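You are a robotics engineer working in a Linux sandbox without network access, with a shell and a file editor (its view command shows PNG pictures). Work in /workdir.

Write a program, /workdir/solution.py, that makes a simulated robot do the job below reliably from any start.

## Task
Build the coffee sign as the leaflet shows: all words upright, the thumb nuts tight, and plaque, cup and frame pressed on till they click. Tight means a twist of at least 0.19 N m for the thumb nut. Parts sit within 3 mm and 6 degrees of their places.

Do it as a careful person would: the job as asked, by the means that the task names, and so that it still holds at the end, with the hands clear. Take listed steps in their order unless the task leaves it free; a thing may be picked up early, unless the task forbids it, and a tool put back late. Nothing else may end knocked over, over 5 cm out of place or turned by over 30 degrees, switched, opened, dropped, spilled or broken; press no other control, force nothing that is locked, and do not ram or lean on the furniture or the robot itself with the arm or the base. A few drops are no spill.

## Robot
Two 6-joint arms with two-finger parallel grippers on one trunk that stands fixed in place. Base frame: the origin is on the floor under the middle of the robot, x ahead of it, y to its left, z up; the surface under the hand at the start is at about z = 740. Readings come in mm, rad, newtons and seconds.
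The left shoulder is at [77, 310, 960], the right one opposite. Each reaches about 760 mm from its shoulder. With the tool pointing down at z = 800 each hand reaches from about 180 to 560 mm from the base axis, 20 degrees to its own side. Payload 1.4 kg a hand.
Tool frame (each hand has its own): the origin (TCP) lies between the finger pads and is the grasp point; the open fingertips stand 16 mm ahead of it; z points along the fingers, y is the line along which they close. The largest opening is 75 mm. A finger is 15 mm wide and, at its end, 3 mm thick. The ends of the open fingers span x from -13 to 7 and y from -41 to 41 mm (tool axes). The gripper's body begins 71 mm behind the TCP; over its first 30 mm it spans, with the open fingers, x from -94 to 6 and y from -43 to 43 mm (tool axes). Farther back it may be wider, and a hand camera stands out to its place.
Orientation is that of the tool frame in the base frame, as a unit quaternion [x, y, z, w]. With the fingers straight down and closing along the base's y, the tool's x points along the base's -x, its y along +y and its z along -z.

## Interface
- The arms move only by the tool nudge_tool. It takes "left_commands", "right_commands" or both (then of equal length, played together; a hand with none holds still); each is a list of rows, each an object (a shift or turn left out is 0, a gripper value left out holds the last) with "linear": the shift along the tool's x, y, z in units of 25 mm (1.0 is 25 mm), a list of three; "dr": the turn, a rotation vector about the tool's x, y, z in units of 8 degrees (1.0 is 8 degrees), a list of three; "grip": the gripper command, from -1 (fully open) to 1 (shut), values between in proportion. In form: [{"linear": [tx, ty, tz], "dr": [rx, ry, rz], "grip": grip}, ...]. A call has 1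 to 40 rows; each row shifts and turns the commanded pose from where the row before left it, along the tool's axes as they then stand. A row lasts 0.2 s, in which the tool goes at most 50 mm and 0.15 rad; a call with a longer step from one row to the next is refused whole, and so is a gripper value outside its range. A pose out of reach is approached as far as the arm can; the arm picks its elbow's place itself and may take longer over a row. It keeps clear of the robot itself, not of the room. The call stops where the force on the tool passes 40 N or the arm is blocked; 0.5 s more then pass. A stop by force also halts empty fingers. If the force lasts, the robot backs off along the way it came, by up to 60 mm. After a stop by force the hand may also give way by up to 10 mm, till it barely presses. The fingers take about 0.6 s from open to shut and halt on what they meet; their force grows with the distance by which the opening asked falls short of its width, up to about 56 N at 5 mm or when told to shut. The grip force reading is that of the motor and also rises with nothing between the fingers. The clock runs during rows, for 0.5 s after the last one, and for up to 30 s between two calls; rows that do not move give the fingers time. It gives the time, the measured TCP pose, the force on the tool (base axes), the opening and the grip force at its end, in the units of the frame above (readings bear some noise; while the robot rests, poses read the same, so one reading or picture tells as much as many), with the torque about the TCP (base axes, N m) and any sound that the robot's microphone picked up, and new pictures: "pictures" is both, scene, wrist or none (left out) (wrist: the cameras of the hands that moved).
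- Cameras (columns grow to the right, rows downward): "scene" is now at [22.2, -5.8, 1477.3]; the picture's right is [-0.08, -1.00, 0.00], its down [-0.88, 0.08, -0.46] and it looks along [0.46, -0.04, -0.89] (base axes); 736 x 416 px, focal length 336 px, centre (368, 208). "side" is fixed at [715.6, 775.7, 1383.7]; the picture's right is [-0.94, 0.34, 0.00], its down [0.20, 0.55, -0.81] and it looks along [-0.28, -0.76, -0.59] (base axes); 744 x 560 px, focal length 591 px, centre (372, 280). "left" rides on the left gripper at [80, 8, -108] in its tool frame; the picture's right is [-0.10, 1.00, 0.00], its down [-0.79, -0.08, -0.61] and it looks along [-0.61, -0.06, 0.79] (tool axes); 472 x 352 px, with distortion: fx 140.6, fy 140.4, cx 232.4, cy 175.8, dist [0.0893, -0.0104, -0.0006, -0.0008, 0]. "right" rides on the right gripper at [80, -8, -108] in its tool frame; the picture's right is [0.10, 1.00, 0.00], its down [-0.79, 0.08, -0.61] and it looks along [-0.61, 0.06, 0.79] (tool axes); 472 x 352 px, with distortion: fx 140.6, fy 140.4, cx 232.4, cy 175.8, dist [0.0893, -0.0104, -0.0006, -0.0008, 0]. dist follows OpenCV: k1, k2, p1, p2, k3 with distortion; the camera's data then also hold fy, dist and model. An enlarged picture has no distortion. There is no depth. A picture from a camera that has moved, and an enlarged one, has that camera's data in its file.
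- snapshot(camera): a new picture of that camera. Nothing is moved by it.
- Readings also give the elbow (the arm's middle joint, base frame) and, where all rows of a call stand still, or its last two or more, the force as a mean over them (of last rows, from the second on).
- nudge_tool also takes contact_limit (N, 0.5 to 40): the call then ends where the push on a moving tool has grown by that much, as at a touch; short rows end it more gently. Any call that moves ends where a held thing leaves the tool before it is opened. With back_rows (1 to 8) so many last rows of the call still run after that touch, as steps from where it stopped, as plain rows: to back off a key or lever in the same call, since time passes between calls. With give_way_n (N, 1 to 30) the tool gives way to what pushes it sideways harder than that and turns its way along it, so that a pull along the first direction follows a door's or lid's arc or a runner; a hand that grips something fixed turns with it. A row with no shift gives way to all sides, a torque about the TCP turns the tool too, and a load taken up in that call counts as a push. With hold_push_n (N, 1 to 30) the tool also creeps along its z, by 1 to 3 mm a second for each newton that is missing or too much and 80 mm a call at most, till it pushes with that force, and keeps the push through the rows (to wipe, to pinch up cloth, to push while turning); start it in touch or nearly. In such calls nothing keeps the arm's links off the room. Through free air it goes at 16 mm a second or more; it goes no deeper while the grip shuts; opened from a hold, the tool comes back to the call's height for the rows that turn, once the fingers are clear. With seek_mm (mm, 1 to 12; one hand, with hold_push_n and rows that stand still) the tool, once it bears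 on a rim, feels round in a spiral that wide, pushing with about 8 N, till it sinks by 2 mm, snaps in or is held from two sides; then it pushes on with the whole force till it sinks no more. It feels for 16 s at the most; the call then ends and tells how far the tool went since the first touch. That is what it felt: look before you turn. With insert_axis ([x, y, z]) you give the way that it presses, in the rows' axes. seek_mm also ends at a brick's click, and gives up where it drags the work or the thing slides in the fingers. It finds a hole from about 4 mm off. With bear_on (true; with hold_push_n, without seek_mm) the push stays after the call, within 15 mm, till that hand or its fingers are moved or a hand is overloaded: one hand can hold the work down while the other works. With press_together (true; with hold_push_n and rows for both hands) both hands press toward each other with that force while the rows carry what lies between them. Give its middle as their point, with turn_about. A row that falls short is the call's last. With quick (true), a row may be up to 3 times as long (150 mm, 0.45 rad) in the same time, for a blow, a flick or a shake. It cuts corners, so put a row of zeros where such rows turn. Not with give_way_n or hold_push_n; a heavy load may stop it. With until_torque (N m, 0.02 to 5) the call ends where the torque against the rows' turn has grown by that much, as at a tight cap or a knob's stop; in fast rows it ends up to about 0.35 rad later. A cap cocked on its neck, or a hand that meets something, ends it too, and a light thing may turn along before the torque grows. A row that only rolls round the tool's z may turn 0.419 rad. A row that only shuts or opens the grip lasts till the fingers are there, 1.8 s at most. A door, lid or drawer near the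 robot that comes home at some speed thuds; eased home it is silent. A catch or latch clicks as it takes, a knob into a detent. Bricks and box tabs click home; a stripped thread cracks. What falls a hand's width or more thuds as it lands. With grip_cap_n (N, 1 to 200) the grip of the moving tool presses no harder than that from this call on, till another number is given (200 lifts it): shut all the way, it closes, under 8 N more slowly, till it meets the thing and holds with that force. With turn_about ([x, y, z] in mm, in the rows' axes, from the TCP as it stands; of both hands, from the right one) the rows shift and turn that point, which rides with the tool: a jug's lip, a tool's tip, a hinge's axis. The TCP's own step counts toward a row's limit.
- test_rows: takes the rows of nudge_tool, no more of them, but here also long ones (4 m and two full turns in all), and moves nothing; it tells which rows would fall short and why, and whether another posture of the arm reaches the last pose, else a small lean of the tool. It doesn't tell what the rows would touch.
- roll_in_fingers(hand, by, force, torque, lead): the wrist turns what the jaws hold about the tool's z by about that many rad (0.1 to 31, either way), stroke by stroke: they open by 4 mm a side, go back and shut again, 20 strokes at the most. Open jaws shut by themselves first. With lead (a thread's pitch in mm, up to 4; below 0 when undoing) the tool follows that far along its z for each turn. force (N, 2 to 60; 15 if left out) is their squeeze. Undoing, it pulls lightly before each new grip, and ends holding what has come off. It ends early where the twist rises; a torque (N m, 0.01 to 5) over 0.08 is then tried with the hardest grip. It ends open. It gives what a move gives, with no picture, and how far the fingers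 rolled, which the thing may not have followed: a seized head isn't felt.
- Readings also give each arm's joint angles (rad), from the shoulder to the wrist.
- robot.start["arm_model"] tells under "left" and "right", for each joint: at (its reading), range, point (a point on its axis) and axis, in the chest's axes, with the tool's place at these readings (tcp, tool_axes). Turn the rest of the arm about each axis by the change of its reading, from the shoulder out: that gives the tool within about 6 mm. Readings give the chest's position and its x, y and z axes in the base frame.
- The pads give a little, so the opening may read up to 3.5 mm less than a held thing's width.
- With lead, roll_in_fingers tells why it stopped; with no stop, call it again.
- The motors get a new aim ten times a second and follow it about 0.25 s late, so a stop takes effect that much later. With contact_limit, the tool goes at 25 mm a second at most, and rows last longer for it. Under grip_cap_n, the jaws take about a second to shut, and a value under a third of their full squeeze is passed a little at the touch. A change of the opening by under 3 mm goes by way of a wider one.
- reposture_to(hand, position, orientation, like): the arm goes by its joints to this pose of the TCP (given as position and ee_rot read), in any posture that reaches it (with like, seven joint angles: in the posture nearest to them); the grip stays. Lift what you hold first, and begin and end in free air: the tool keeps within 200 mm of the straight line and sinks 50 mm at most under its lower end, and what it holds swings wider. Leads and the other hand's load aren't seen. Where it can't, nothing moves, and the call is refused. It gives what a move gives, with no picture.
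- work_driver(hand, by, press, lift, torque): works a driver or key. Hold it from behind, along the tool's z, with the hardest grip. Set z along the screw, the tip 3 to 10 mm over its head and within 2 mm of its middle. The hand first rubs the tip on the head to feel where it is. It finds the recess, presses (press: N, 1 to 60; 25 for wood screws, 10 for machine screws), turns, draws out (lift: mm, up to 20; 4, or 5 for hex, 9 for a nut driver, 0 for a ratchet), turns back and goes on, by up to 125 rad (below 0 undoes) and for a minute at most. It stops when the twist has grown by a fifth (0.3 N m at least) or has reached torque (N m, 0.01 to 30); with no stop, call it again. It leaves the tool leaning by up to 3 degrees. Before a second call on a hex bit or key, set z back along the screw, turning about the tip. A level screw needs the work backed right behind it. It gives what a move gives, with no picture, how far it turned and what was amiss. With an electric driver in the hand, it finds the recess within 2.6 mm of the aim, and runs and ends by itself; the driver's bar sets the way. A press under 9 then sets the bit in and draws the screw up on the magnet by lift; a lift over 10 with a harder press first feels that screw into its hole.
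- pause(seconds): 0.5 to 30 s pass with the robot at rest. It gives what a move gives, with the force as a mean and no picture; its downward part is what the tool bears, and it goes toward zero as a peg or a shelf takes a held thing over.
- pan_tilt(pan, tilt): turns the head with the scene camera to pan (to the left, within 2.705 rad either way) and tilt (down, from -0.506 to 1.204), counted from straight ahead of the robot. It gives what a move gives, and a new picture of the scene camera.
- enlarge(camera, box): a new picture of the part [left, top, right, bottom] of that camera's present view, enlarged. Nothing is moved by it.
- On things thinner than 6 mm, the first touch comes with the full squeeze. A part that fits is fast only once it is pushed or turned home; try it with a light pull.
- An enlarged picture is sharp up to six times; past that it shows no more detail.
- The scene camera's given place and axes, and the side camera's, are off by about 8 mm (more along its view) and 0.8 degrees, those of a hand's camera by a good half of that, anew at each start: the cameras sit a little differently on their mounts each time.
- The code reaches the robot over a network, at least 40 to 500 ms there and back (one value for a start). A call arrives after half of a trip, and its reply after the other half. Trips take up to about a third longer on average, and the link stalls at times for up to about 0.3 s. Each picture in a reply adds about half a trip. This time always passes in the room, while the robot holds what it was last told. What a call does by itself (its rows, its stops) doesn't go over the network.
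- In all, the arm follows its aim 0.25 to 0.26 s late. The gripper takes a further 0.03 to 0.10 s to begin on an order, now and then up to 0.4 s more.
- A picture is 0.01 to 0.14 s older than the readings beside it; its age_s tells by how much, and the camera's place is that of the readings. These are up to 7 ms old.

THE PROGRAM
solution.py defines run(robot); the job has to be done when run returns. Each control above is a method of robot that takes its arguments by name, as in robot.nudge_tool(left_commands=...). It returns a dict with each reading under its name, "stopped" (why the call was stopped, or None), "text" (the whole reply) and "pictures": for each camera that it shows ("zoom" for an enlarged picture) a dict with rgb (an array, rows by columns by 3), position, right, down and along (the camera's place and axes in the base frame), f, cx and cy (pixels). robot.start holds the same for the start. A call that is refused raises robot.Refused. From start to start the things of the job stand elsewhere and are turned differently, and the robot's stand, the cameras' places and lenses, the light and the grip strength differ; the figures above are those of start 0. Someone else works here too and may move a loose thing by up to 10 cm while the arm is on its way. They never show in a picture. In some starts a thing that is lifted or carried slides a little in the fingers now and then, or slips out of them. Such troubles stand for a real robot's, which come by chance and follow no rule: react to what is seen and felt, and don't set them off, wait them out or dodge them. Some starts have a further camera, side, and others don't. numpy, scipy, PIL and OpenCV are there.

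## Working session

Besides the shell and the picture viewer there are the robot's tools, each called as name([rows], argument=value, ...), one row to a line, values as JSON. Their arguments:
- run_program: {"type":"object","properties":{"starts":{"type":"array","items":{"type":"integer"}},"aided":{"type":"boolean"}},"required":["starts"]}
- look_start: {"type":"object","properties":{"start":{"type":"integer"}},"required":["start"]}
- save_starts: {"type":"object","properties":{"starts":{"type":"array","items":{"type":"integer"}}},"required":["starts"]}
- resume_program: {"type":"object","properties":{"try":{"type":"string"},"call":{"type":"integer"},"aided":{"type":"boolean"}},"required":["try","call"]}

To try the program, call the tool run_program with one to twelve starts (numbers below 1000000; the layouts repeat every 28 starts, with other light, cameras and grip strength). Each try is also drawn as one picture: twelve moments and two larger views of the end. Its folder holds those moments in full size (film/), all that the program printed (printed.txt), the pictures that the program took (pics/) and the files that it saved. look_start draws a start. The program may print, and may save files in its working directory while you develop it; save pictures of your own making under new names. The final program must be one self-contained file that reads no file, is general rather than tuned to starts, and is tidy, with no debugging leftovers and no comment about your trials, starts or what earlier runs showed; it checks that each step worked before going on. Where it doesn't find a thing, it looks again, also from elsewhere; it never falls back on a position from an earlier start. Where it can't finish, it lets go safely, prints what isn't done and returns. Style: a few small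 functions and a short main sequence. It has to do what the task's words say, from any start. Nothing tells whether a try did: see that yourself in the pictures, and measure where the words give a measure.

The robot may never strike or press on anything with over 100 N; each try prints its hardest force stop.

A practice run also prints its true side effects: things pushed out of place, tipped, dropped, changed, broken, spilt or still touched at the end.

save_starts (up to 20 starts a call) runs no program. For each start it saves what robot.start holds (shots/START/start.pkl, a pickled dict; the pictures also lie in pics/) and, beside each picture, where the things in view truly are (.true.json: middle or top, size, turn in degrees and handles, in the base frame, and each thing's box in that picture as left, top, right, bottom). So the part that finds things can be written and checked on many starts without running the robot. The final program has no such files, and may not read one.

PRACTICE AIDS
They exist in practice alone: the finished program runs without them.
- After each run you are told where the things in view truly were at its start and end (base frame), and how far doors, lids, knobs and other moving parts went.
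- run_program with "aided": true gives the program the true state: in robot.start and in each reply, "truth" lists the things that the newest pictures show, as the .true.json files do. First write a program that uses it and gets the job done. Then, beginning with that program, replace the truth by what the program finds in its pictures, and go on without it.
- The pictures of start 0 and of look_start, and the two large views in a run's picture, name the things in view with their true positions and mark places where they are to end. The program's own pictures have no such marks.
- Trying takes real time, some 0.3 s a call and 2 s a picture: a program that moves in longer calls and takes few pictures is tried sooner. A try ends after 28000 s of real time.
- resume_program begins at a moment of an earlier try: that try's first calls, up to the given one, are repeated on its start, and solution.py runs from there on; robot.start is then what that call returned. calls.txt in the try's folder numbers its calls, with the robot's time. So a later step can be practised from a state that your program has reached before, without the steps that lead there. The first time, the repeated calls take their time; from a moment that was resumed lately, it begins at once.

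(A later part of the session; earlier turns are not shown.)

```bash
cd /workdir && cat src/i_find.py src/h_map.py src/k_bench.py; cat exp/d9.py
```

```text
# ---------------------------------------------------------------- finding things

# What a guess at a shape may turn out to be: the shape, a further turn in degrees, and an allowance for faint edges.
READINGS = {BOARD: [(BOARD, 0, 0), (BOARD, 180, 0)],
            TAG: [(TAG, 0, 0), (TAG, 180, 0)],
            CUP: [(CUP, yaw, 0) for yaw in range(0, 360, 90)],
            NUT: [(NUT, 0, 0), (NUT_UPSIDE_DOWN, 0, 0.08), *((NUT_ON_RIM, yaw, -0.04) for yaw in range(0, 360, 20))]}


def colours_at(views, points):
    """The colours that the views show at a two-dimensional array of points, and where any view shows them."""
    image, shown = np.zeros(points.shape, np.float32), np.zeros(points.shape[:2], bool)
    for view in views:
        pixels = view.project(points)
        inside = view.contains(pixels, 1)
        image[inside], shown[inside] = sample(view.image, pixels)[inside], True
    return image, shown


class Overview:
    """Pictures from above, joined into maps of edges and of what stands out from the table."""

    def __init__(self, views, height=THICK):
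        ground = np.moveaxis(np.indices(MAP_SIZE), 0, -1) * CELL + MAP_CORNER
        image, shown = colours_at(views, np.dstack([ground, np.full(MAP_SIZE, TABLE + height)]))
        self.views, image, shown = views, cv2.GaussianBlur(image, (0, 0), 0.7), ndimage.minimum_filter(shown, 7)
        dx, dy = np.gradient(np.log(image + 12), axis=(0, 1))
        slopes = np.float32([length(dx * np.cos(a) + dy * np.sin(a)) * shown for a in np.arange(12) * np.pi / 12])
        self.contrast = slopes.max(0)
        self.edges = np.tanh(np.maximum(np.roll(slopes, 6, axis=0) - slopes, 0) / 0.08)
        warm, light = warmth(image), lightness(image)
        self.warm = np.clip((warm - ndimage.grey_opening(warm, 37) - 0.04) / 0.1, 0, 1)
        self.light = np.clip((light - ndimage.uniform_filter(light, 31)) / 0.15, 0, 1)

    def guesses(self, shape, area):
        """Poses within an area at which the outline of a shape's top lies on edges, the likeliest first."""
        rim = np.flatnonzero((shape.upper[:, 2] > 0.99) & (abs(shape.lower[:, 2]) < 0.1) & (shape.solid >= 0))
        sparse = np.cumsum(1 / (shape.lower[rim] @ shape.lower[rim].T > 0.8).sum(1) ** 0.6)
        rim = rim[np.searchsorted(sparse, np.linspace(0, sparse[-1], 36))]
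        fill = {BOARD: 1 - self.light, PLAQUE: self.light, NUT: np.maximum(self.warm, self.light)}.get(shape, self.warm)
        (rows, columns), pad = ndimage.find_objects(np.uint8(area))[0], 90
        maps = np.pad([*self.edges, fill], ((0, 0), (pad, pad), (pad, pad)))

        def mean_under(points, layers):
            shifts = (points[:, :2] / CELL).round().astype(int) + pad
            return sum(maps[k, i:, j:][rows, columns] for k, (i, j) in zip(layers, shifts)) / len(shifts)

        scores, yaws = np.zeros((2, *MAP_SIZE), np.float32)
        for yaw in np.arange(0, np.pi * (2 if shape in (TAG, CUP) else 1), 3.2 / length(shape.outline).max()):
            points, steps = (apply(flat(0, 0, yaw, 0), vectors[rim]) for vectors in (shape.points, shape.steps))
            ways = (np.arctan2(steps[:, 1], steps[:, 0]) * 12 / np.pi).round().astype(int) % 12
            inside = (0.82 if shape is BOARD else 0.7) * points[::4]
            score = mean_under(points, ways) * (0.3 + mean_under(inside, [-1] * len(inside)))
            yaws[rows, columns][score > scores[rows, columns]] = yaw
            scores[rows, columns] = np.maximum(scores[rows, columns], score)
        peaks = np.argwhere((scores == ndimage.maximum_filter(scores, 9)) & (scores > 0.3) & area)
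        for peak in peaks[np.argsort(-scores[tuple(peaks.T)])]:
            yield flat(*(peak * CELL + MAP_CORNER), yaws[tuple(peak)])

    def verify(self, shape, guess, known, riders=()):
        """Fits a shape, with the things that ride on it, near a guess. Returns how well it fits, and its body."""
        body = Body(guess, shape)
        bodies = [body, *(Body(rider.local, rider.shape, body) for rider in riders)]
        doubt = spread((6, 6, 10), (1, 1, 8)) if shape is BOARD else sliding(6, 8)
        quality = Fit(self.views, bodies, {body: doubt}, known, reach=10).quality(body)
        body.local = self.at_height(body.local, TABLE)
        return quality, body

    def at_height(self, place, z):
        """A place laid flat and moved along the line of sight to a height."""
        ray = (place - self.views[0].camera.pose)[:3, 3]
        return flat(*(place[:2, 3] + ray[:2] * (z - place[2, 3]) / ray[2]), yaw_of(place), z)

    def identify(self, shape, guess, known, riders):
        """The best of the readings of a guess: its quality and its body."""
        trials = [(*self.verify(form, guess @ flat(0, 0, yaw * DEG, 0), known, riders), allowance)
                  for form, yaw, allowance in READINGS.get(shape, [(shape, 0, 0)])]
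        return max(((quality + allowance, body) for quality, body, allowance in trials), key=lambda pair: pair[0])

    def sightlines(self, things):
        """The directions in which the edges of some things are seen."""
        eye = self.views[0].camera.pose[:3, 3]
        return unit(np.vstack([apply(t.pose, t.shape.points[t.shape.edges_seen(apply(inv(t.pose), eye))[0]]) - eye
                               for t in things]))

    def perched(self, shape, known):
        """Qualities and bodies for a shape that may have fallen on the known things, and lie there aslant."""
        heights, explained = height_map(known), KDTree(self.sightlines(known))

        def is_new(body):
            return (explained.query(self.sightlines([body]))[0] > 0.003).mean() > 0.5

        guesses = (raised(guess, 18) for guess in Overview(self.views, THICK + 18).guesses(shape, footprints(known, 30)))
        for guess in itertools.islice((guess for guess in guesses if is_new(Body(guess, shape))), 6):
            body = self.identify(shape, guess, [], ())[1]
            for reach in (16, 8):
                places = [self.at_height(body.local, TABLE + z) for z in range(38, 0, -3)]
                rests = [resting(body.shape, place, heights) for place in places]
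                body.local = rests[np.argmin(abs(np.subtract(rests, places)[:, 2, 3]))]
                quality = Fit(self.views, [body], {body: spread((4, 4, 1), (2, 2, 5))}, known, reach).quality(body)
            note("  perched", SHAPE_NAMES()[body.shape], quality, is_new(body), tw(body.pose))  #DEV
            if is_new(body):
                yield quality, body

    def find(self, things, area, known, riders=()):
        """Bodies for things of one shape: where they were last seen, or else within an area, clear of known things."""
        shape, count, found, chosen = things[0].shape, len(things), [], []
        last = [flat(*thing.local[:2, 3], yaw_of(thing.local)) for thing in things if thing.local[2, 3] > TABLE / 2]
        for guess in itertools.chain(last, self.guesses(shape, area & ~footprints(known, 8))):
            if not footprints([body for quality, body in found if quality > CERTAIN], 4)[cells(guess[:, 3])]:
                found.append(self.identify(shape, guess, known, riders))
            if sum(quality > CERTAIN for quality, _ in found) == count or len(found) > 4 * count + 8:
                break
        found = [(quality, body) for quality, body in found if clear_of(known, body)]
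        if last and known and sum(quality > CERTAIN for quality, _ in found) < count:
            found += [(quality - 0.12, body) for quality, body in self.perched(shape, known)]
        for quality, body in sorted(found, key=lambda pair: -pair[0]):
            if quality > SEEN and clear_of(chosen, body):
                chosen.append(body)
                body.q = quality  #DEV
        note("  find", count, [(SHAPE_NAMES()[b.shape], round(b.q, 2), *tw(b.pose)[[0, 1, 5]].round()) for b in chosen[:count + 1]])  #DEV
        return chosen[:count]

    def clutter(self, things):
        """Heights for what else stands on the table, taken to be the taller the wider it is."""
        busy = np.uint8((self.contrast > 0.1) & ~footprints(things, 18))
        solid = (1 - grown(1 - grown(busy, 36), 36)) * ~footprints(things, 14)
        depth = CELL * cv2.distanceTransform(solid, cv2.DIST_L2, 3)
        depth *= grown(np.uint8(depth > 30), 50)
        return TABLE + np.clip(np.minimum(3 * (depth - 3), 16 + 1.5 * depth), 0, 200)


def reassign(things, costs):
    """Deals the poses of like things out anew; costs has a row for each thing and a column for each pose."""
    poses = [things[k].local for k in optimize.linear_sum_assignment(np.reshape(costs, [len(things)] * 2))[1]]
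    for thing, local in zip(things, poses):
        thing.local = local


def read_tags(views, tags, bodies):
    """Which of the tags each body is: FF has letters lighter than its ground, and EE is the reddest."""
    face, looks = np.dstack([*np.mgrid[-25:25, -45:25], np.full((50, 70), TAG_THICK)]), []
    for body in bodies:
        colours = colours_at(views, apply(body.pose, face))[0]
        light, (red, green, _) = lightness(colours), np.median(colours, (0, 1)) + 1
        looks.append({"CO tag": 0, "FF tag": 5 * (light.mean() - np.median(light)), "EE tag": red / green - 1.33})
    note("  tags", [[round(float(v), 2) for v in look.values()] for look in looks])  #DEV
    return [tags[k] for k in optimize.linear_sum_assignment([[-look[tag.name] for tag in tags] for look in looks])[1]]


def read_plaque(views, plaque):
    """Turns the plaque's pose round if its words run the other way."""
    ways = [plaque.local, plaque.local @ flat(0, 0, np.pi, 0)]
    spots = prism(PLAQUE_INK, THICK)[:, None] + prism(circle(0, 0, 1, 8), 0)
    note("  ink", [lightness(colours_at(views, apply(way, spots))[0]).mean() for way in ways])  #DEV
    plaque.local = min(ways, key=lambda way: lightness(colours_at(views, apply(way, spots))[0]).mean())


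# ---------------------------------------------------------------- the table from above

CELL, MAP_CORNER, MAP_SIZE = 2.0, np.array([0.0, -800.0]), (480, 800)
HOVER = TABLE + 70      # the tool's height at which the fingers and their load clear all of the kit


def hovering(tools):
    """A tool pose, or each of an array, lifted clear of the kit."""
    lifted = tools.copy()
    lifted[..., 2, 3] = np.maximum(tools[..., 2, 3], HOVER)
    return lifted


def cells(points):
    """The index, into a map of the table, of the cells under some points."""
    index = np.clip(((points[..., :2] - MAP_CORNER) / CELL).round().astype(int), 0, np.subtract(MAP_SIZE, 1))
    return index[..., 0], index[..., 1]


def stamp(grid, points, value):
    """Sets the cells within the convex hull of some points."""
    rows, columns = cells(points)
    cv2.fillConvexPoly(grid, cv2.convexHull(np.int32([columns, rows]).T.copy()), float(value))


def height_map(things):
    grid = np.full(MAP_SIZE, TABLE, np.float32)
    solids = [apply(thing.pose, corners) for thing in things for corners in thing.shape.solids]
    for corners in sorted(solids, key=lambda c: c[:, 2].max()):
        stamp(grid, corners, corners[:, 2].max())
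    return grid


def footprints(things, margin=0):
    grid = np.zeros(MAP_SIZE, np.uint8)
    for thing in things:
        stamp(grid, apply(thing.pose, thing.shape.corners), 1)
    return grown(grid, margin) > 0


def clear_of(things, body):
    return not footprints(things)[cells(apply(body.pose, 0.6 * body.shape.points))].any()


def resting(shape, place, heights):
    """The pose in which a shape, let down at a place, comes to rest on a map of heights."""
    under = ndimage.binary_erosion(footprints([Body(place, shape)]))
    spots = np.c_[np.argwhere(under) * CELL + MAP_CORNER - place[:2, 3], np.ones(under.sum())]
    dx, dy, z = optimize.linprog((0, 0, 1), -spots, -heights[under], bounds=[(-0.5, 0.5)] * 2 + [(TABLE, None)]).x
    return pose((*place[:2, 3], z), (dy, -dx, 0)) @ flat(0, 0, yaw_of(place), 0)


def grown(grid, margin):
    size = 2 * round(margin / CELL) + 1
    return cv2.dilate(grid, cv2.getStructuringElement(cv2.MORPH_ELLIPSE, (size, size)))


def headroom(heights, poses, points):
    """For each of an array of poses, how far points that ride on it stay above a map of heights."""
    places = points @ np.swapaxes(poses[..., :3, :3], -1, -2) + poses[..., None, :3, 3]
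    return (places[..., 2] - heights[cells(places)]).min(-1)


# ---------------------------------------------------------------- keeping track of things

WIDE = [(-1.25, -1.2), (1.25, 0.66)]       # the part of a hand camera's view that shows the table
CERTAIN, SURE, SEEN = 0.8, 0.68, 0.45     # shares of a thing's edges that a picture has to confirm


class Part(Body):
    """A part of the sign: loose without a parent, else in a hand or on the board."""

    def __init__(self, name, shape, seats):
        super().__init__(np.eye(4), shape, name=name)
        self.upright, self.seats, self.clicked, self.done = shape, seats, False, False


class Bench:
    """The arms, the kit and what is known of the table. things lists those of the kit whose places are known."""

    def __init__(self, robot):
        self.robot, self.arms = robot, [Arm(robot, "left"), Arm(robot, "right")]
        self.board, self.parts, self.things = Body(np.eye(4), BOARD, name="board"), [Part(*p) for p in PARTS], []
        self.head = Camera(robot, "scene", robot.start["pictures"]["scene"], np.eye(4), Body(np.eye(4)))
        self.fixtures = height_map([Body(np.eye(4), PLATE)])     # heights of what is not part of the kit
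        self.tabletop = np.zeros(MAP_SIZE, bool)

    def loose(self, shape=None):
        return [part for part in self.parts
                if part in self.things and part.parent is None and shape in (None, part.shape)]

    def heights(self, without=None):
        return np.maximum(height_map([thing for thing in self.things if thing is not without]), self.fixtures)

    def travel(self, arm, target):
        """Takes a hand to a pose, drawn in and lifted as far as it takes to clear everything on the way."""
        arm.play, arm.aim = np.eye(4), arm.read
        heights, points = grown(self.heights(without=arm.held), 16), hand_points(arm.opening)
        if arm.held:
            points = np.r_[points, apply(arm.held.local, arm.held.shape.points[::4])]
        if apply(target, points)[:, 2].min() < TABLE + 15:
            raise Failure(f"the {arm.hand} hand or its load would meet the table")
        start, end = joints_for(arm.side, arm.aim), arm.joints_at(target)
        routes = []
        for draw in (0.02, 0.05, 0.1, 0.17, 0.25, 0.35, 0.5, 0.75):
            over = np.clip([start, end] + draw * np.array([0, -1, 0.4, 0.6, 0, 0]), *(JOINT_RANGES + (0.02, -0.02)).T)
            room = headroom(heights, np.array(arm.route(np.linspace(*over, 12))), points).min()
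            routes.append((room, over))
            if room > 25:
                break
        if not arm.follow(arm.route([start, *max(routes, key=lambda route: route[0])[1], end])):
            raise Failure(f"the {arm.hand} arm was stopped on its way")

    def park(self, arm):
        if not arm.parked:
            self.travel(arm, flat(135, 505 * arm.side, 0 if arm.held else 70 * DEG * arm.side, 990) @ FINGERS_DOWN)
            arm.parked = True

    def visit(self, arm, target):
        """Takes a hand to a pose with the other one out of the way."""
        self.park(self.arms[arm is self.arms[0]])
        self.travel(arm, target)

    def look(self, arm, doubts=(), close_up=None, from_above=None):
        """Fits the hand and all things to a picture from the hand.

        doubts holds the covariances of things that may be off; of the points close_up the hand takes a further
        picture, and the head of the points from_above.
        """
        views, screens, doubt = [arm.camera.enlarge(WIDE)], arm.hull, arm.forecast()[1]
        free = {thing: sliding(0.5, 0.5) for thing in self.things if thing.parent is None}
        if close_up is not None:
            views.append(arm.camera.view_of(close_up, 12))
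        if from_above is not None:
            views.append(self.head.view_of(from_above, 25))
            views[-1].screens, free[self.head] = arm.limbs(), spread(0.3, 0.05)
        before = arm.tool.pose  #DEV
        if np.trace(doubt[:3, :3]) > 12:
            for share in (1, 0.3):
                search(views[0], self.things, arm.tool, share * doubt, screens)
        fit = self.best_fit(views, free | {arm.tool: doubt}, dict(doubts), screens)
        if all(fit.support(thing) > SEEN for thing in doubts):
            arm.learn(fit.covariance(arm.tool))
        note(" look", arm.hand, shot(fit, views, "look"), tw(inv(before) @ arm.tool.pose), " ".join(f"{t.name}:{fit.support(t):.2f}" for t in self.things if fit.extent(t) > 80 and (fit.support(t) < 0.6 or t in dict(doubts))))  #DEV
        for thing in doubts:
            if fit.support(thing) < SEEN:
                raise Failure(f"the {thing.name} is not where it should be")
        return fit

    def best_fit(self, views, free, doubts, screens):
        """Fits from the expected poses, then more and more widely while things are left in doubt."""
        priors, trials = {body: body.local for body in free | doubts}, []
        for width, reach, roam, enough in ((1, 7, 0, 0.93), (6, 18, 0, SURE), (4, 7, 12, 0)):
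            restore_poses(priors)
            for thing, doubt in doubts.items() if roam else ():
                search(views[0], self.things, thing, roam * doubt, screens)
            fit = Fit(views, self.things, free | {thing: width * doubts[thing] for thing in doubts}, screens, reach)
            qualities = [fit.quality(thing) for thing in doubts]
            trials.append((sum(qualities) - 0.025 * len(trials), fit, {body: body.local for body in priors}))
            if all(quality > enough for quality in qualities):
                break
        _, fit, poses = max(trials, key=lambda trial: trial[0])
        if fit is not trials[0][1] or len(trials) > 2: note("  poor", [round(t[0], 2) for t in trials])  #DEV
        restore_poses(poses)
        return fit

    def calibrate(self, arm):
        """Finds where the camera sits on the hand, from the fingertips, and then how the arm's readings err."""
        x, y = self.board.pose[:2, 3]
        stands = [flat(0.3 * x + ahead, 0.3 * y + aside * arm.side, yaw * DEG * arm.side, TABLE + height) @ FINGERS_DOWN
                  for ahead, aside, yaw, height in [(220, 260, 0, 110), (320, 200, -95, 100), (200, 30, -10, 120)]]
        views = []
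        for stand in stands:
            self.visit(arm, stand)
            views.append(arm.camera.view_of(np.vstack([apply(t.pose, t.shape.corners) for t in arm.tips]), 14))
        given, trials = arm.camera.local, []
        for view in views:
            arm.camera.local = given
            search(view, arm.tips, arm.camera, spread(4, 0.01))
            fit = Fit(views, arm.tips, {arm.camera: spread(4, 0.01)}, arm.hull, reach=4)
            trials.append((sum(map(fit.support, arm.tips)), arm.camera.local))
            note("mount", shot(fit, views, "m"), trials[-1][0], (arm.camera.local - given)[:3, 3])  #DEV
        arm.camera.local = max(trials, key=lambda trial: trial[0])[1]
        for stand in reversed(stands):
            self.visit(arm, stand)
            self.look(arm)


# offline: recognise on saved drops
exec(open('/workdir/tools/lib.py').read())
import io
KEY={TAG:'letter',NUT:'thumb',CUP:'cup',PLAQUE:'word',LONG_RAIL:'long',SHORT_RAIL:'short'}
def drops(which):
    for f in sorted(glob.glob('/workdir/runs/0[3-9]*/drops/*.pkl')):
        b,views,p,T=Up(open(f,'rb')).load()
        if any(w in p.name or w in f for w in which): yield f,b,views,p,T
def true_of(b,p,T):
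    others=[q.pose[:2,3] for q in b.parts if q is not p and q.upright is p.upright]+[np.zeros(2)]
    t=sorted([t for t in T if t['name'].startswith(KEY[p.upright])],key=lambda t:-min(length(o-t['centre'][:2]) for o in others))[0]
    tb=[t for t in T if 'board' in t['name']][0]
    return t,inv(flat(*tb['centre'][:2],tb['yaw']*DEG))
if __name__=='__main__':
  out=[]
  for f,b,views,p,T in drops(sys.argv[2:]):
    t,B=true_of(b,p,T)
    if t['centre'][2]<749: continue
    _LOG[0]=io.StringIO(); t0=time.time(); recognise(b,views); L=_LOG[0].getvalue(); open(f'/tmp/d9_{len(out)}{sys.argv[1]}.txt','w').write(L)
    c=apply(b.board.pose@B,t['centre']); name=SHAPE_NAMES()[p.upright]
    qs=sorted([float(l.split()[2]) for l in L.splitlines() if l.startswith('  perched '+name) and 'True' in l])[::-1][:3]
    print(len(out),f[18:-4],p.name,'z',t['centre'][2],'tilt',t.get('tilt',0),'|',(SHAPE_NAMES()[p.shape],(apply(p.pose,(0,0,p.shape.corners[:,2].max()/2))-c).round(),round(np.arccos(min(1,p.pose[2,2]))/DEG)) if p in b.things else None,qs,'missing',[q.name for q in b.parts if q not in b.things and q is not p],round(time.time()-t0),flush=True)
    v=max(views,key=lambda v:np.minimum(v.project(c),v.size-v.project(c)).min()); im=draw(Fit([v],b.things,{},reach=3),v); u=(2*v.project(c)).astype(int); r=190 if p.upright in(TAG,PLAQUE) else 100
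    im=np.pad(im,((r,r),(r,r),(0,0)))[u[1]:u[1]+2*r,u[0]:u[0]+2*r]; im=cv2.resize(im,(300,300),interpolation=cv2.INTER_AREA); cv2.putText(im,str(len(out)),(3,20),0,.7,(255,255,0),2); out.append(im)
  save(out,5,f'/tmp/{sys.argv[1]}.png')
```

```bash
cd /workdir && cat src/a_geom.py src/b_shape.py src/c_kit.py src/m_plan.py
```

```text
"""Builds the coffee tag sign: tags, thumb nuts, plaque, cup and frame, in the leaflet's order.

Everything is located by fitting the edges of simple solid models to enlarged pictures.
Lengths are in mm, angles in rad, poses are 4 x 4 matrices.
"""
import contextlib
import itertools

import cv2
import numpy as np
from scipy import linalg, ndimage, optimize
from scipy.spatial import ConvexHull, KDTree
from scipy.spatial.transform import Rotation

DEG = np.pi / 180
TABLE = 740.0


class Failure(Exception):
    """A step did not work."""


# ---------------------------------------------------------------- poses

def pose(shift=(0, 0, 0), turn=(0, 0, 0)):
    T = np.eye(4)
    T[:3, :3] = Rotation.from_rotvec(turn).as_matrix()
    T[:3, 3] = shift
    return T


def flat(x, y, yaw=0.0, z=TABLE):
    return pose((x, y, z), (0, 0, yaw))


def inv(T):
    return np.linalg.inv(T)


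def twist(T):
    """A pose as six numbers: its shift and its rotation vector."""
    return np.r_[T[:3, 3], Rotation.from_matrix(T[:3, :3]).as_rotvec()]


def untwist(six):
    return pose(six[:3], six[3:])


def between(start, end, shift, turn):
    """Poses that lead straight from one to another in steps of at most this shift and turn."""
    way = twist(inv(start) @ end)
    count = int(max(length(way[:3]) / shift, length(way[3:]) / turn)) + 1
    return [start @ untwist(way * (k + 1) / count) for k in range(count)]


def apply(T, points):
    return np.asarray(points, float) @ T[:3, :3].T + T[:3, 3]


def raised(T, height):
    return pose((0, 0, height)) @ T


def yaw_of(T):
    return np.arctan2(T[1, 0], T[0, 0])


def adjoint(T):
    """Takes a small motion from the axes of a pose to the axes that the pose is given in."""
    R = T[:3, :3]
    return np.block([[R, np.cross(T[:3, 3], R.T).T], [0 * R, R]])


def unit(v):
    return v / (np.linalg.norm(v, axis=-1, keepdims=True) + 1e-12)


def length(v):
    return np.linalg.norm(v, axis=-1)


# ---------------------------------------------------------------- solid models

WARM, DARK, LIGHT, PLAIN, FINGER = range(5)     # how a surface differs from what is seen behind it


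def circle(x, y, radius, corners=16):
    angles = np.arange(corners) * 2 * np.pi / corners
    return np.c_[x + radius * np.cos(angles), y + radius * np.sin(angles)]


def rectangle(x0, x1, y0, y1):
    return np.array([(x0, y0), (x1, y0), (x1, y1), (x0, y1)], float)


def prism(outline, *heights):
    return np.array([(x, y, z) for z in heights for x, y in outline], float)


def hull_edges(corners):
    """The edges of a convex solid: both ends and the normals of the two faces that meet there."""
    hull = ConvexHull(corners)
    for face, neighbours in enumerate(hull.neighbors):
        for k, other in enumerate(neighbours):
            normals = hull.equations[[face, other], :3]
            if face < other and normals[0] @ normals[1] < 0.9999:
                yield (*corners[np.delete(hull.simplices[face], k)], *normals[np.argsort(-normals[:, 2])])


def hole_edges(centre, radius, turn=(0, 0, 0)):
    """The edges round a hole that opens upward, or as it is turned."""
    mouth = pose(centre, turn)
    rim = apply(mouth, prism(circle(0, 0, radius, 24), 0))
    for a, b in zip(rim, np.roll(rim, 1, axis=0)):
        yield a, b, mouth[:3, 2], unit(centre - (a + b) / 2)


class Shape:
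    """Convex solids, each given as (corners, shade), with round holes; keeps points along their edges."""

    def __init__(self, solids, holes=(), spacing=2.0):
        edges = [(edge, shade, k) for k, (corners, shade) in enumerate(solids) for edge in hull_edges(corners)]
        edges += [(edge, LIGHT, -1) for hole in holes for edge in hole_edges(*hole)]
        rows = []
        for (a, b, upper, lower), shade, k in edges:
            count = max(1, round(length(b - a) / spacing))
            rows += [np.r_[a + (b - a) * (i + 0.5) / count, (b - a) / count, upper, lower, shade, k]
                     for i in range(count)]
        rows = np.array(rows)
        self.points, self.steps, self.upper, self.lower = np.split(rows[:, :12], 4, axis=1)
        self.shade, self.solid = rows[:, 12:].T.astype(int)
        self.solids = [corners for corners, _ in solids]
        self.faces = [np.unique(ConvexHull(corners).equations.round(5), axis=0) for corners in self.solids]
        self.corners = np.vstack(self.solids)
        self.outline = self.corners[ConvexHull(self.corners[:, :2]).vertices, :2]

    def hides(self, eye, points, margin):
        """Which points lie behind the shape, grown by the margin, as seen from the eye."""
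        hidden = np.zeros(len(points), bool)
        rays = eye - points
        for corners, faces in zip(self.solids, self.faces):
            middle = corners.mean(0)
            near = np.flatnonzero(length(np.cross(middle - points, unit(rays)))
                                  < length(corners - middle).max() + 2 * abs(margin))
            gap = points[near] @ faces[:, :3].T + faces[:, 3] - margin
            rate = rays[near] @ faces[:, :3].T + 1e-9
            enter = np.where(rate < 0, -gap / rate, 0).max(1, initial=0)
            leave = np.where(rate > 0, -gap / rate, 1).min(1, initial=1)
            hidden[near] |= enter < leave
        return hidden

    def edges_seen(self, eye):
        """The edge points that show from the eye, and whether each lies on the shape's outline."""
        rays = eye - self.points
        upper, lower = (rays * self.upper).sum(1) > 0, (rays * self.lower).sum(1) > 0
        sharp = (self.upper * self.lower).sum(1) < 0.5
        seen = np.flatnonzero((upper != lower) | (upper & sharp))
        beside = self.points[seen] + (0.7, 0.7, -0.15) * unit(self.upper[seen] + self.lower[seen])
        seen = seen[np.where(self.solid[seen] < 0, upper[seen], ~self.hides(eye, beside, -0.05))]
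        return seen, (upper != lower)[seen]


# ---------------------------------------------------------------- the kit

BOARD_TOP, PEG_TOP, THREAD_TOP, STUD_TOP = 14.0, 21.5, 31.0, 37.0
TAG_THICK, THICK, NUT_WIDTH = 10.4, 13.6, 25.1
STUDS = [(x, 57.0) for x in (-78.0, 0, 78.0)]
TAG_PEGS = [(x, -20.0) for x, _ in STUDS]
SNAP_PEGS = ([(sx * 100.0, sy * 92.7) for sx in (-1, 1) for sy in (-1, 1)]
             + [(sx * 132.7, sy * 55.0) for sx in (-1, 1) for sy in (-1, 1)]
             + [(-77.0, -62.0), (13.0, -62.0), (71.0, -60.0), (85.0, -60.0)])
TAG_HOLE = 38.0


def pin(x, y, top, radius, tip):
    return np.r_[prism(circle(x, y, radius), BOARD_TOP, top - 1.7), prism(circle(x, y, tip), top)], WARM


def nut_shape(quarters):
    """A thumb nut as it rests when rolled by some quarter turns about its x axis, along which it has two flats."""
    roll = np.array([quarters * np.pi / 2, 0, 0])
    rest = pose((0, 0, NUT_WIDTH / 2 if quarters % 2 else THICK / 2), roll) @ flat(0, 0, 15 * DEG, -THICK / 2)
    solids = [prism(circle(0, 0, 13, 12), 3.8, THICK), prism(circle(0, 0, 6.8), 0, 3.8)]
    holes = [(apply(rest, (0, 0, THICK)), 3.35, roll), (rest[:3, 3], 3.35, roll + (np.pi, 0, 0))]
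    return Shape([(apply(rest, corners), LIGHT) for corners in solids[:1 + quarters]], holes[:1 + quarters], 1.5)


BOARD = Shape([(prism(rectangle(-140, 140, -100, 100), 0, BOARD_TOP), DARK)]
              + [pin(x, y, STUD_TOP, 3.0, 2.0) for x, y in STUDS]
              + [pin(x, y, BOARD_TOP + 5.5, 2.88, 1.4) for x, y in TAG_PEGS]
              + [pin(x, y, PEG_TOP, 2.88, 1.4) for x, y in SNAP_PEGS], spacing=4.0)
TAG = Shape([(prism([(-28, -54), (28, -54), (28, 30), (12, 54), (-12, 54), (-28, 30)], 0, TAG_THICK), WARM)],
            holes=[((0, TAG_HOLE, TAG_THICK), 3.55)])
NUT, NUT_ON_RIM, NUT_UPSIDE_DOWN = (nut_shape(quarters) for quarters in range(3))
PLAQUE = Shape([(prism(rectangle(-68, 68, -12, 12), 0, THICK), LIGHT)])
CUP = Shape([(prism(rectangle(-14, 14, -11, 11), 0, THICK), WARM),
             (prism(rectangle(-19.4, 19.4, -15, -11), 0, THICK), WARM),
             (prism(circle(18.6, 2, 7.3, 24), 0, THICK), WARM)], holes=[((18.6, 2, THICK), 4.0)], spacing=1.5)
LONG_RAIL = Shape([(prism(rectangle(-140, 140, -7.45, 7.45), 0, 14), WARM)], spacing=2.5)
SHORT_RAIL = Shape([(prism(rectangle(-84.7, 84.7, -7.45, 7.45), 0, 14), WARM)], spacing=2.5)


def seats(x, y, yaws=(0,), z=BOARD_TOP):
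    return np.array([flat(x, y, yaw * DEG, z) for yaw in yaws])


# The parts in the leaflet's order: name, shape, and the poses on the board that are right for it.
WORDS = dict(zip(("CO", "FF", "EE"), STUDS))
PARTS = [*((f"{word} tag", TAG, seats(x, y - TAG_HOLE)) for word, (x, y) in WORDS.items()),
         *((f"{word} nut", NUT, seats(x, y, range(0, 360, 30), THREAD_TOP)) for word, (x, y) in WORDS.items()),
         ("cup", CUP, seats(78, -60)),
         ("plaque", PLAQUE, seats(-32, -62)),
         ("upper rail", LONG_RAIL, seats(0, 92.7, (0, 180))),
         ("lower rail", LONG_RAIL, seats(0, -92.7, (0, 180))),
         ("left rail", SHORT_RAIL, seats(-132.7, 0, (90, -90))),
         ("right rail", SHORT_RAIL, seats(132.7, 0, (90, -90)))]
PLAQUE_INK = [(23, 0.5), (-28, 3), (-8, -1), (3, -4.5), (-49, -5)]      # printed spots whose opposites are blank


# ---------------------------------------------------------------- choosing hands, grips and places

BLOCKED = 1000.0
WORK_DISTANCE = 445.0


def reach_costs(bench, grips, places):
    """What it costs to hold a thing at each of some places, by each arm (rows) and each grip (columns)."""
    tools = places[..., None, :, :] @ grips.poses
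    room = np.stack([leeway(arm.joints_at(np.array([tools, hovering(tools)]))).min(0) for arm in bench.arms], -2)
    return np.where(room > 0.04, grips.costs + (np.maximum(0.4 - room, 0) / 0.18) ** 2, BLOCKED)


def grip_costs(bench, thing, places, grips=None):
    """As reach_costs, with more where the hand comes near other things."""
    grips, heights = grips or GRIPS[thing.shape], bench.heights(without=None if thing is bench.board else thing)
    tools, points = places[..., None, :, :] @ grips.poses, hand_points(grips.opening)
    crowding = sum(cost * (headroom(grown(grid, margin), tools, points) < 0.3) for grid, margin, cost
                   in ((heights, 0, BLOCKED), (heights, 2, 4), (heights, 6, 1), (bench.fixtures, 30, 3)))
    return reach_costs(bench, grips, places) + crowding[..., None, :]


def seat_costs(bench, part):
    """The same at each of a part's seats, where a good posture counts more."""
    return 3 * grip_costs(bench, part, bench.board.pose @ part.seats)


def cheapest(bench, thing, costs):
    """The arm and the number of the grip with the least cost."""
    arm, grip = np.unravel_index(costs.argmin(), costs.shape)
    if costs[arm, grip] >= BLOCKED:
        raise Failure(f"no hand can get at the {thing.name}")
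    return bench.arms[arm], grip


def gaps_at(bench, thing, places, keep_clear=0):
    """How much free table a thing would have around it at each of some places."""
    taken = np.uint8((bench.heights(without=thing) > TABLE + 1) | ~bench.tabletop) | keep_clear
    room = CELL * cv2.distanceTransform(1 - taken, cv2.DIST_L2, 3)
    return headroom(TABLE - room, places, np.vstack([thing.shape.points[::every] * (share, share, 0)
                                                     for share, every in ((1, 5), (0.6, 9), (0.2, 19))]))


def stopover(bench, thing, here, there, keep_clear=0, tipped=np.eye(4)):
    """Where best to lay a thing down, flat or tipped, given what each grip costs here and at its goal.

    Returns the cost of the whole way, the costs of the first leg, and the place.
    """
    points = MAP_CORNER + CELL * 8 * np.argwhere(bench.tabletop[::8, ::8])
    turns = np.array([flat(0, 0, yaw) for yaw in np.arange(0, 1 if thing.shape is NUT else 360, 22.5) * DEG])
    spots = (np.array([flat(x, y, z=0) for x, y in points])[:, None] @ (turns @ tipped)).reshape(-1, 4, 4)
    gaps = gaps_at(bench, thing, spots, keep_clear)
    free = np.random.default_rng(0).permutation(np.flatnonzero(gaps > 7))[:2500]
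    if not len(free):
        raise Failure(f"there is no room to lay the {thing.name} down")
    spots, tightness = spots[free], (np.maximum(25 - gaps[free], 0) / 12) ** 2

    def whole_way(costs):
        onward = np.minimum((costs + there).min((1, 2)), 80 + np.minimum(costs.min(2), 40).sum(1))
        return (here + costs).min((1, 2)) + onward + tightness

    near = np.argsort(whole_way(reach_costs(bench, GRIPS[thing.shape], spots)))[:100]
    spots, tightness = spots[near], tightness[near]
    costs = grip_costs(bench, thing, spots)
    best = whole_way(costs).argmin()
    return whole_way(costs)[best], here + costs[best], spots[best]


def best_rake(bench, part):
    """How shut fingers, set behind a part, best slide it to where it can be grasped.

    Returns the arm, the tool's pose on the part, and the pose that the part would end at if there were no gap.
    """
    options = []
    for way in circle(0, 0, 1, 4):
        behind = way * ((part.shape.outline @ way).min() - 20)
        rakes = Grips(0, [(*behind, 3)], axis=(1, 0, 0), leans=range(-48, 49, 8))
        places = np.array([part.pose @ pose((*(15 * step * way), 0)) for step in range(8)])
        gaps = gaps_at(bench, part, places)
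        goals = 2 * grip_costs(bench, part, places).min((1, 2)) + 3 * (gaps < 10) + np.cumsum(1 + 10 * (gaps < 2))
        hands = np.maximum.accumulate(grip_costs(bench, part, places, rakes))
        options += [(hands[step + 1] + goals[step], rakes, places[step + 1]) for step in range(2, 7)]
    costs, rakes, end = min(options, key=lambda option: option[0].min())
    arm, number = cheapest(bench, part, costs)
    return arm, rakes.poses[number], end


def best_stroke(bench, nut):
    """The arm that turns a nut best even if the board creeps away, its grip at a stroke's start, and the angle."""
    costs = grip_costs(bench, nut, np.array([nut.pose, pose((12, 0, 0)) @ nut.pose])).max(0)
    step = costs.shape[1] // 12
    worst = np.maximum.accumulate([np.roll(costs, k * step, axis=1) for k in range(8)])[1:]
    angles = np.arange(1, 8) * 30 * DEG
    totals = worst + 30 / angles[:, None, None]
    longest = totals.min((1, 2)).argmin()
    arm, grip = cheapest(bench, nut, totals[longest])
    return arm, GRIPS[NUT].poses[grip], angles[longest]
```

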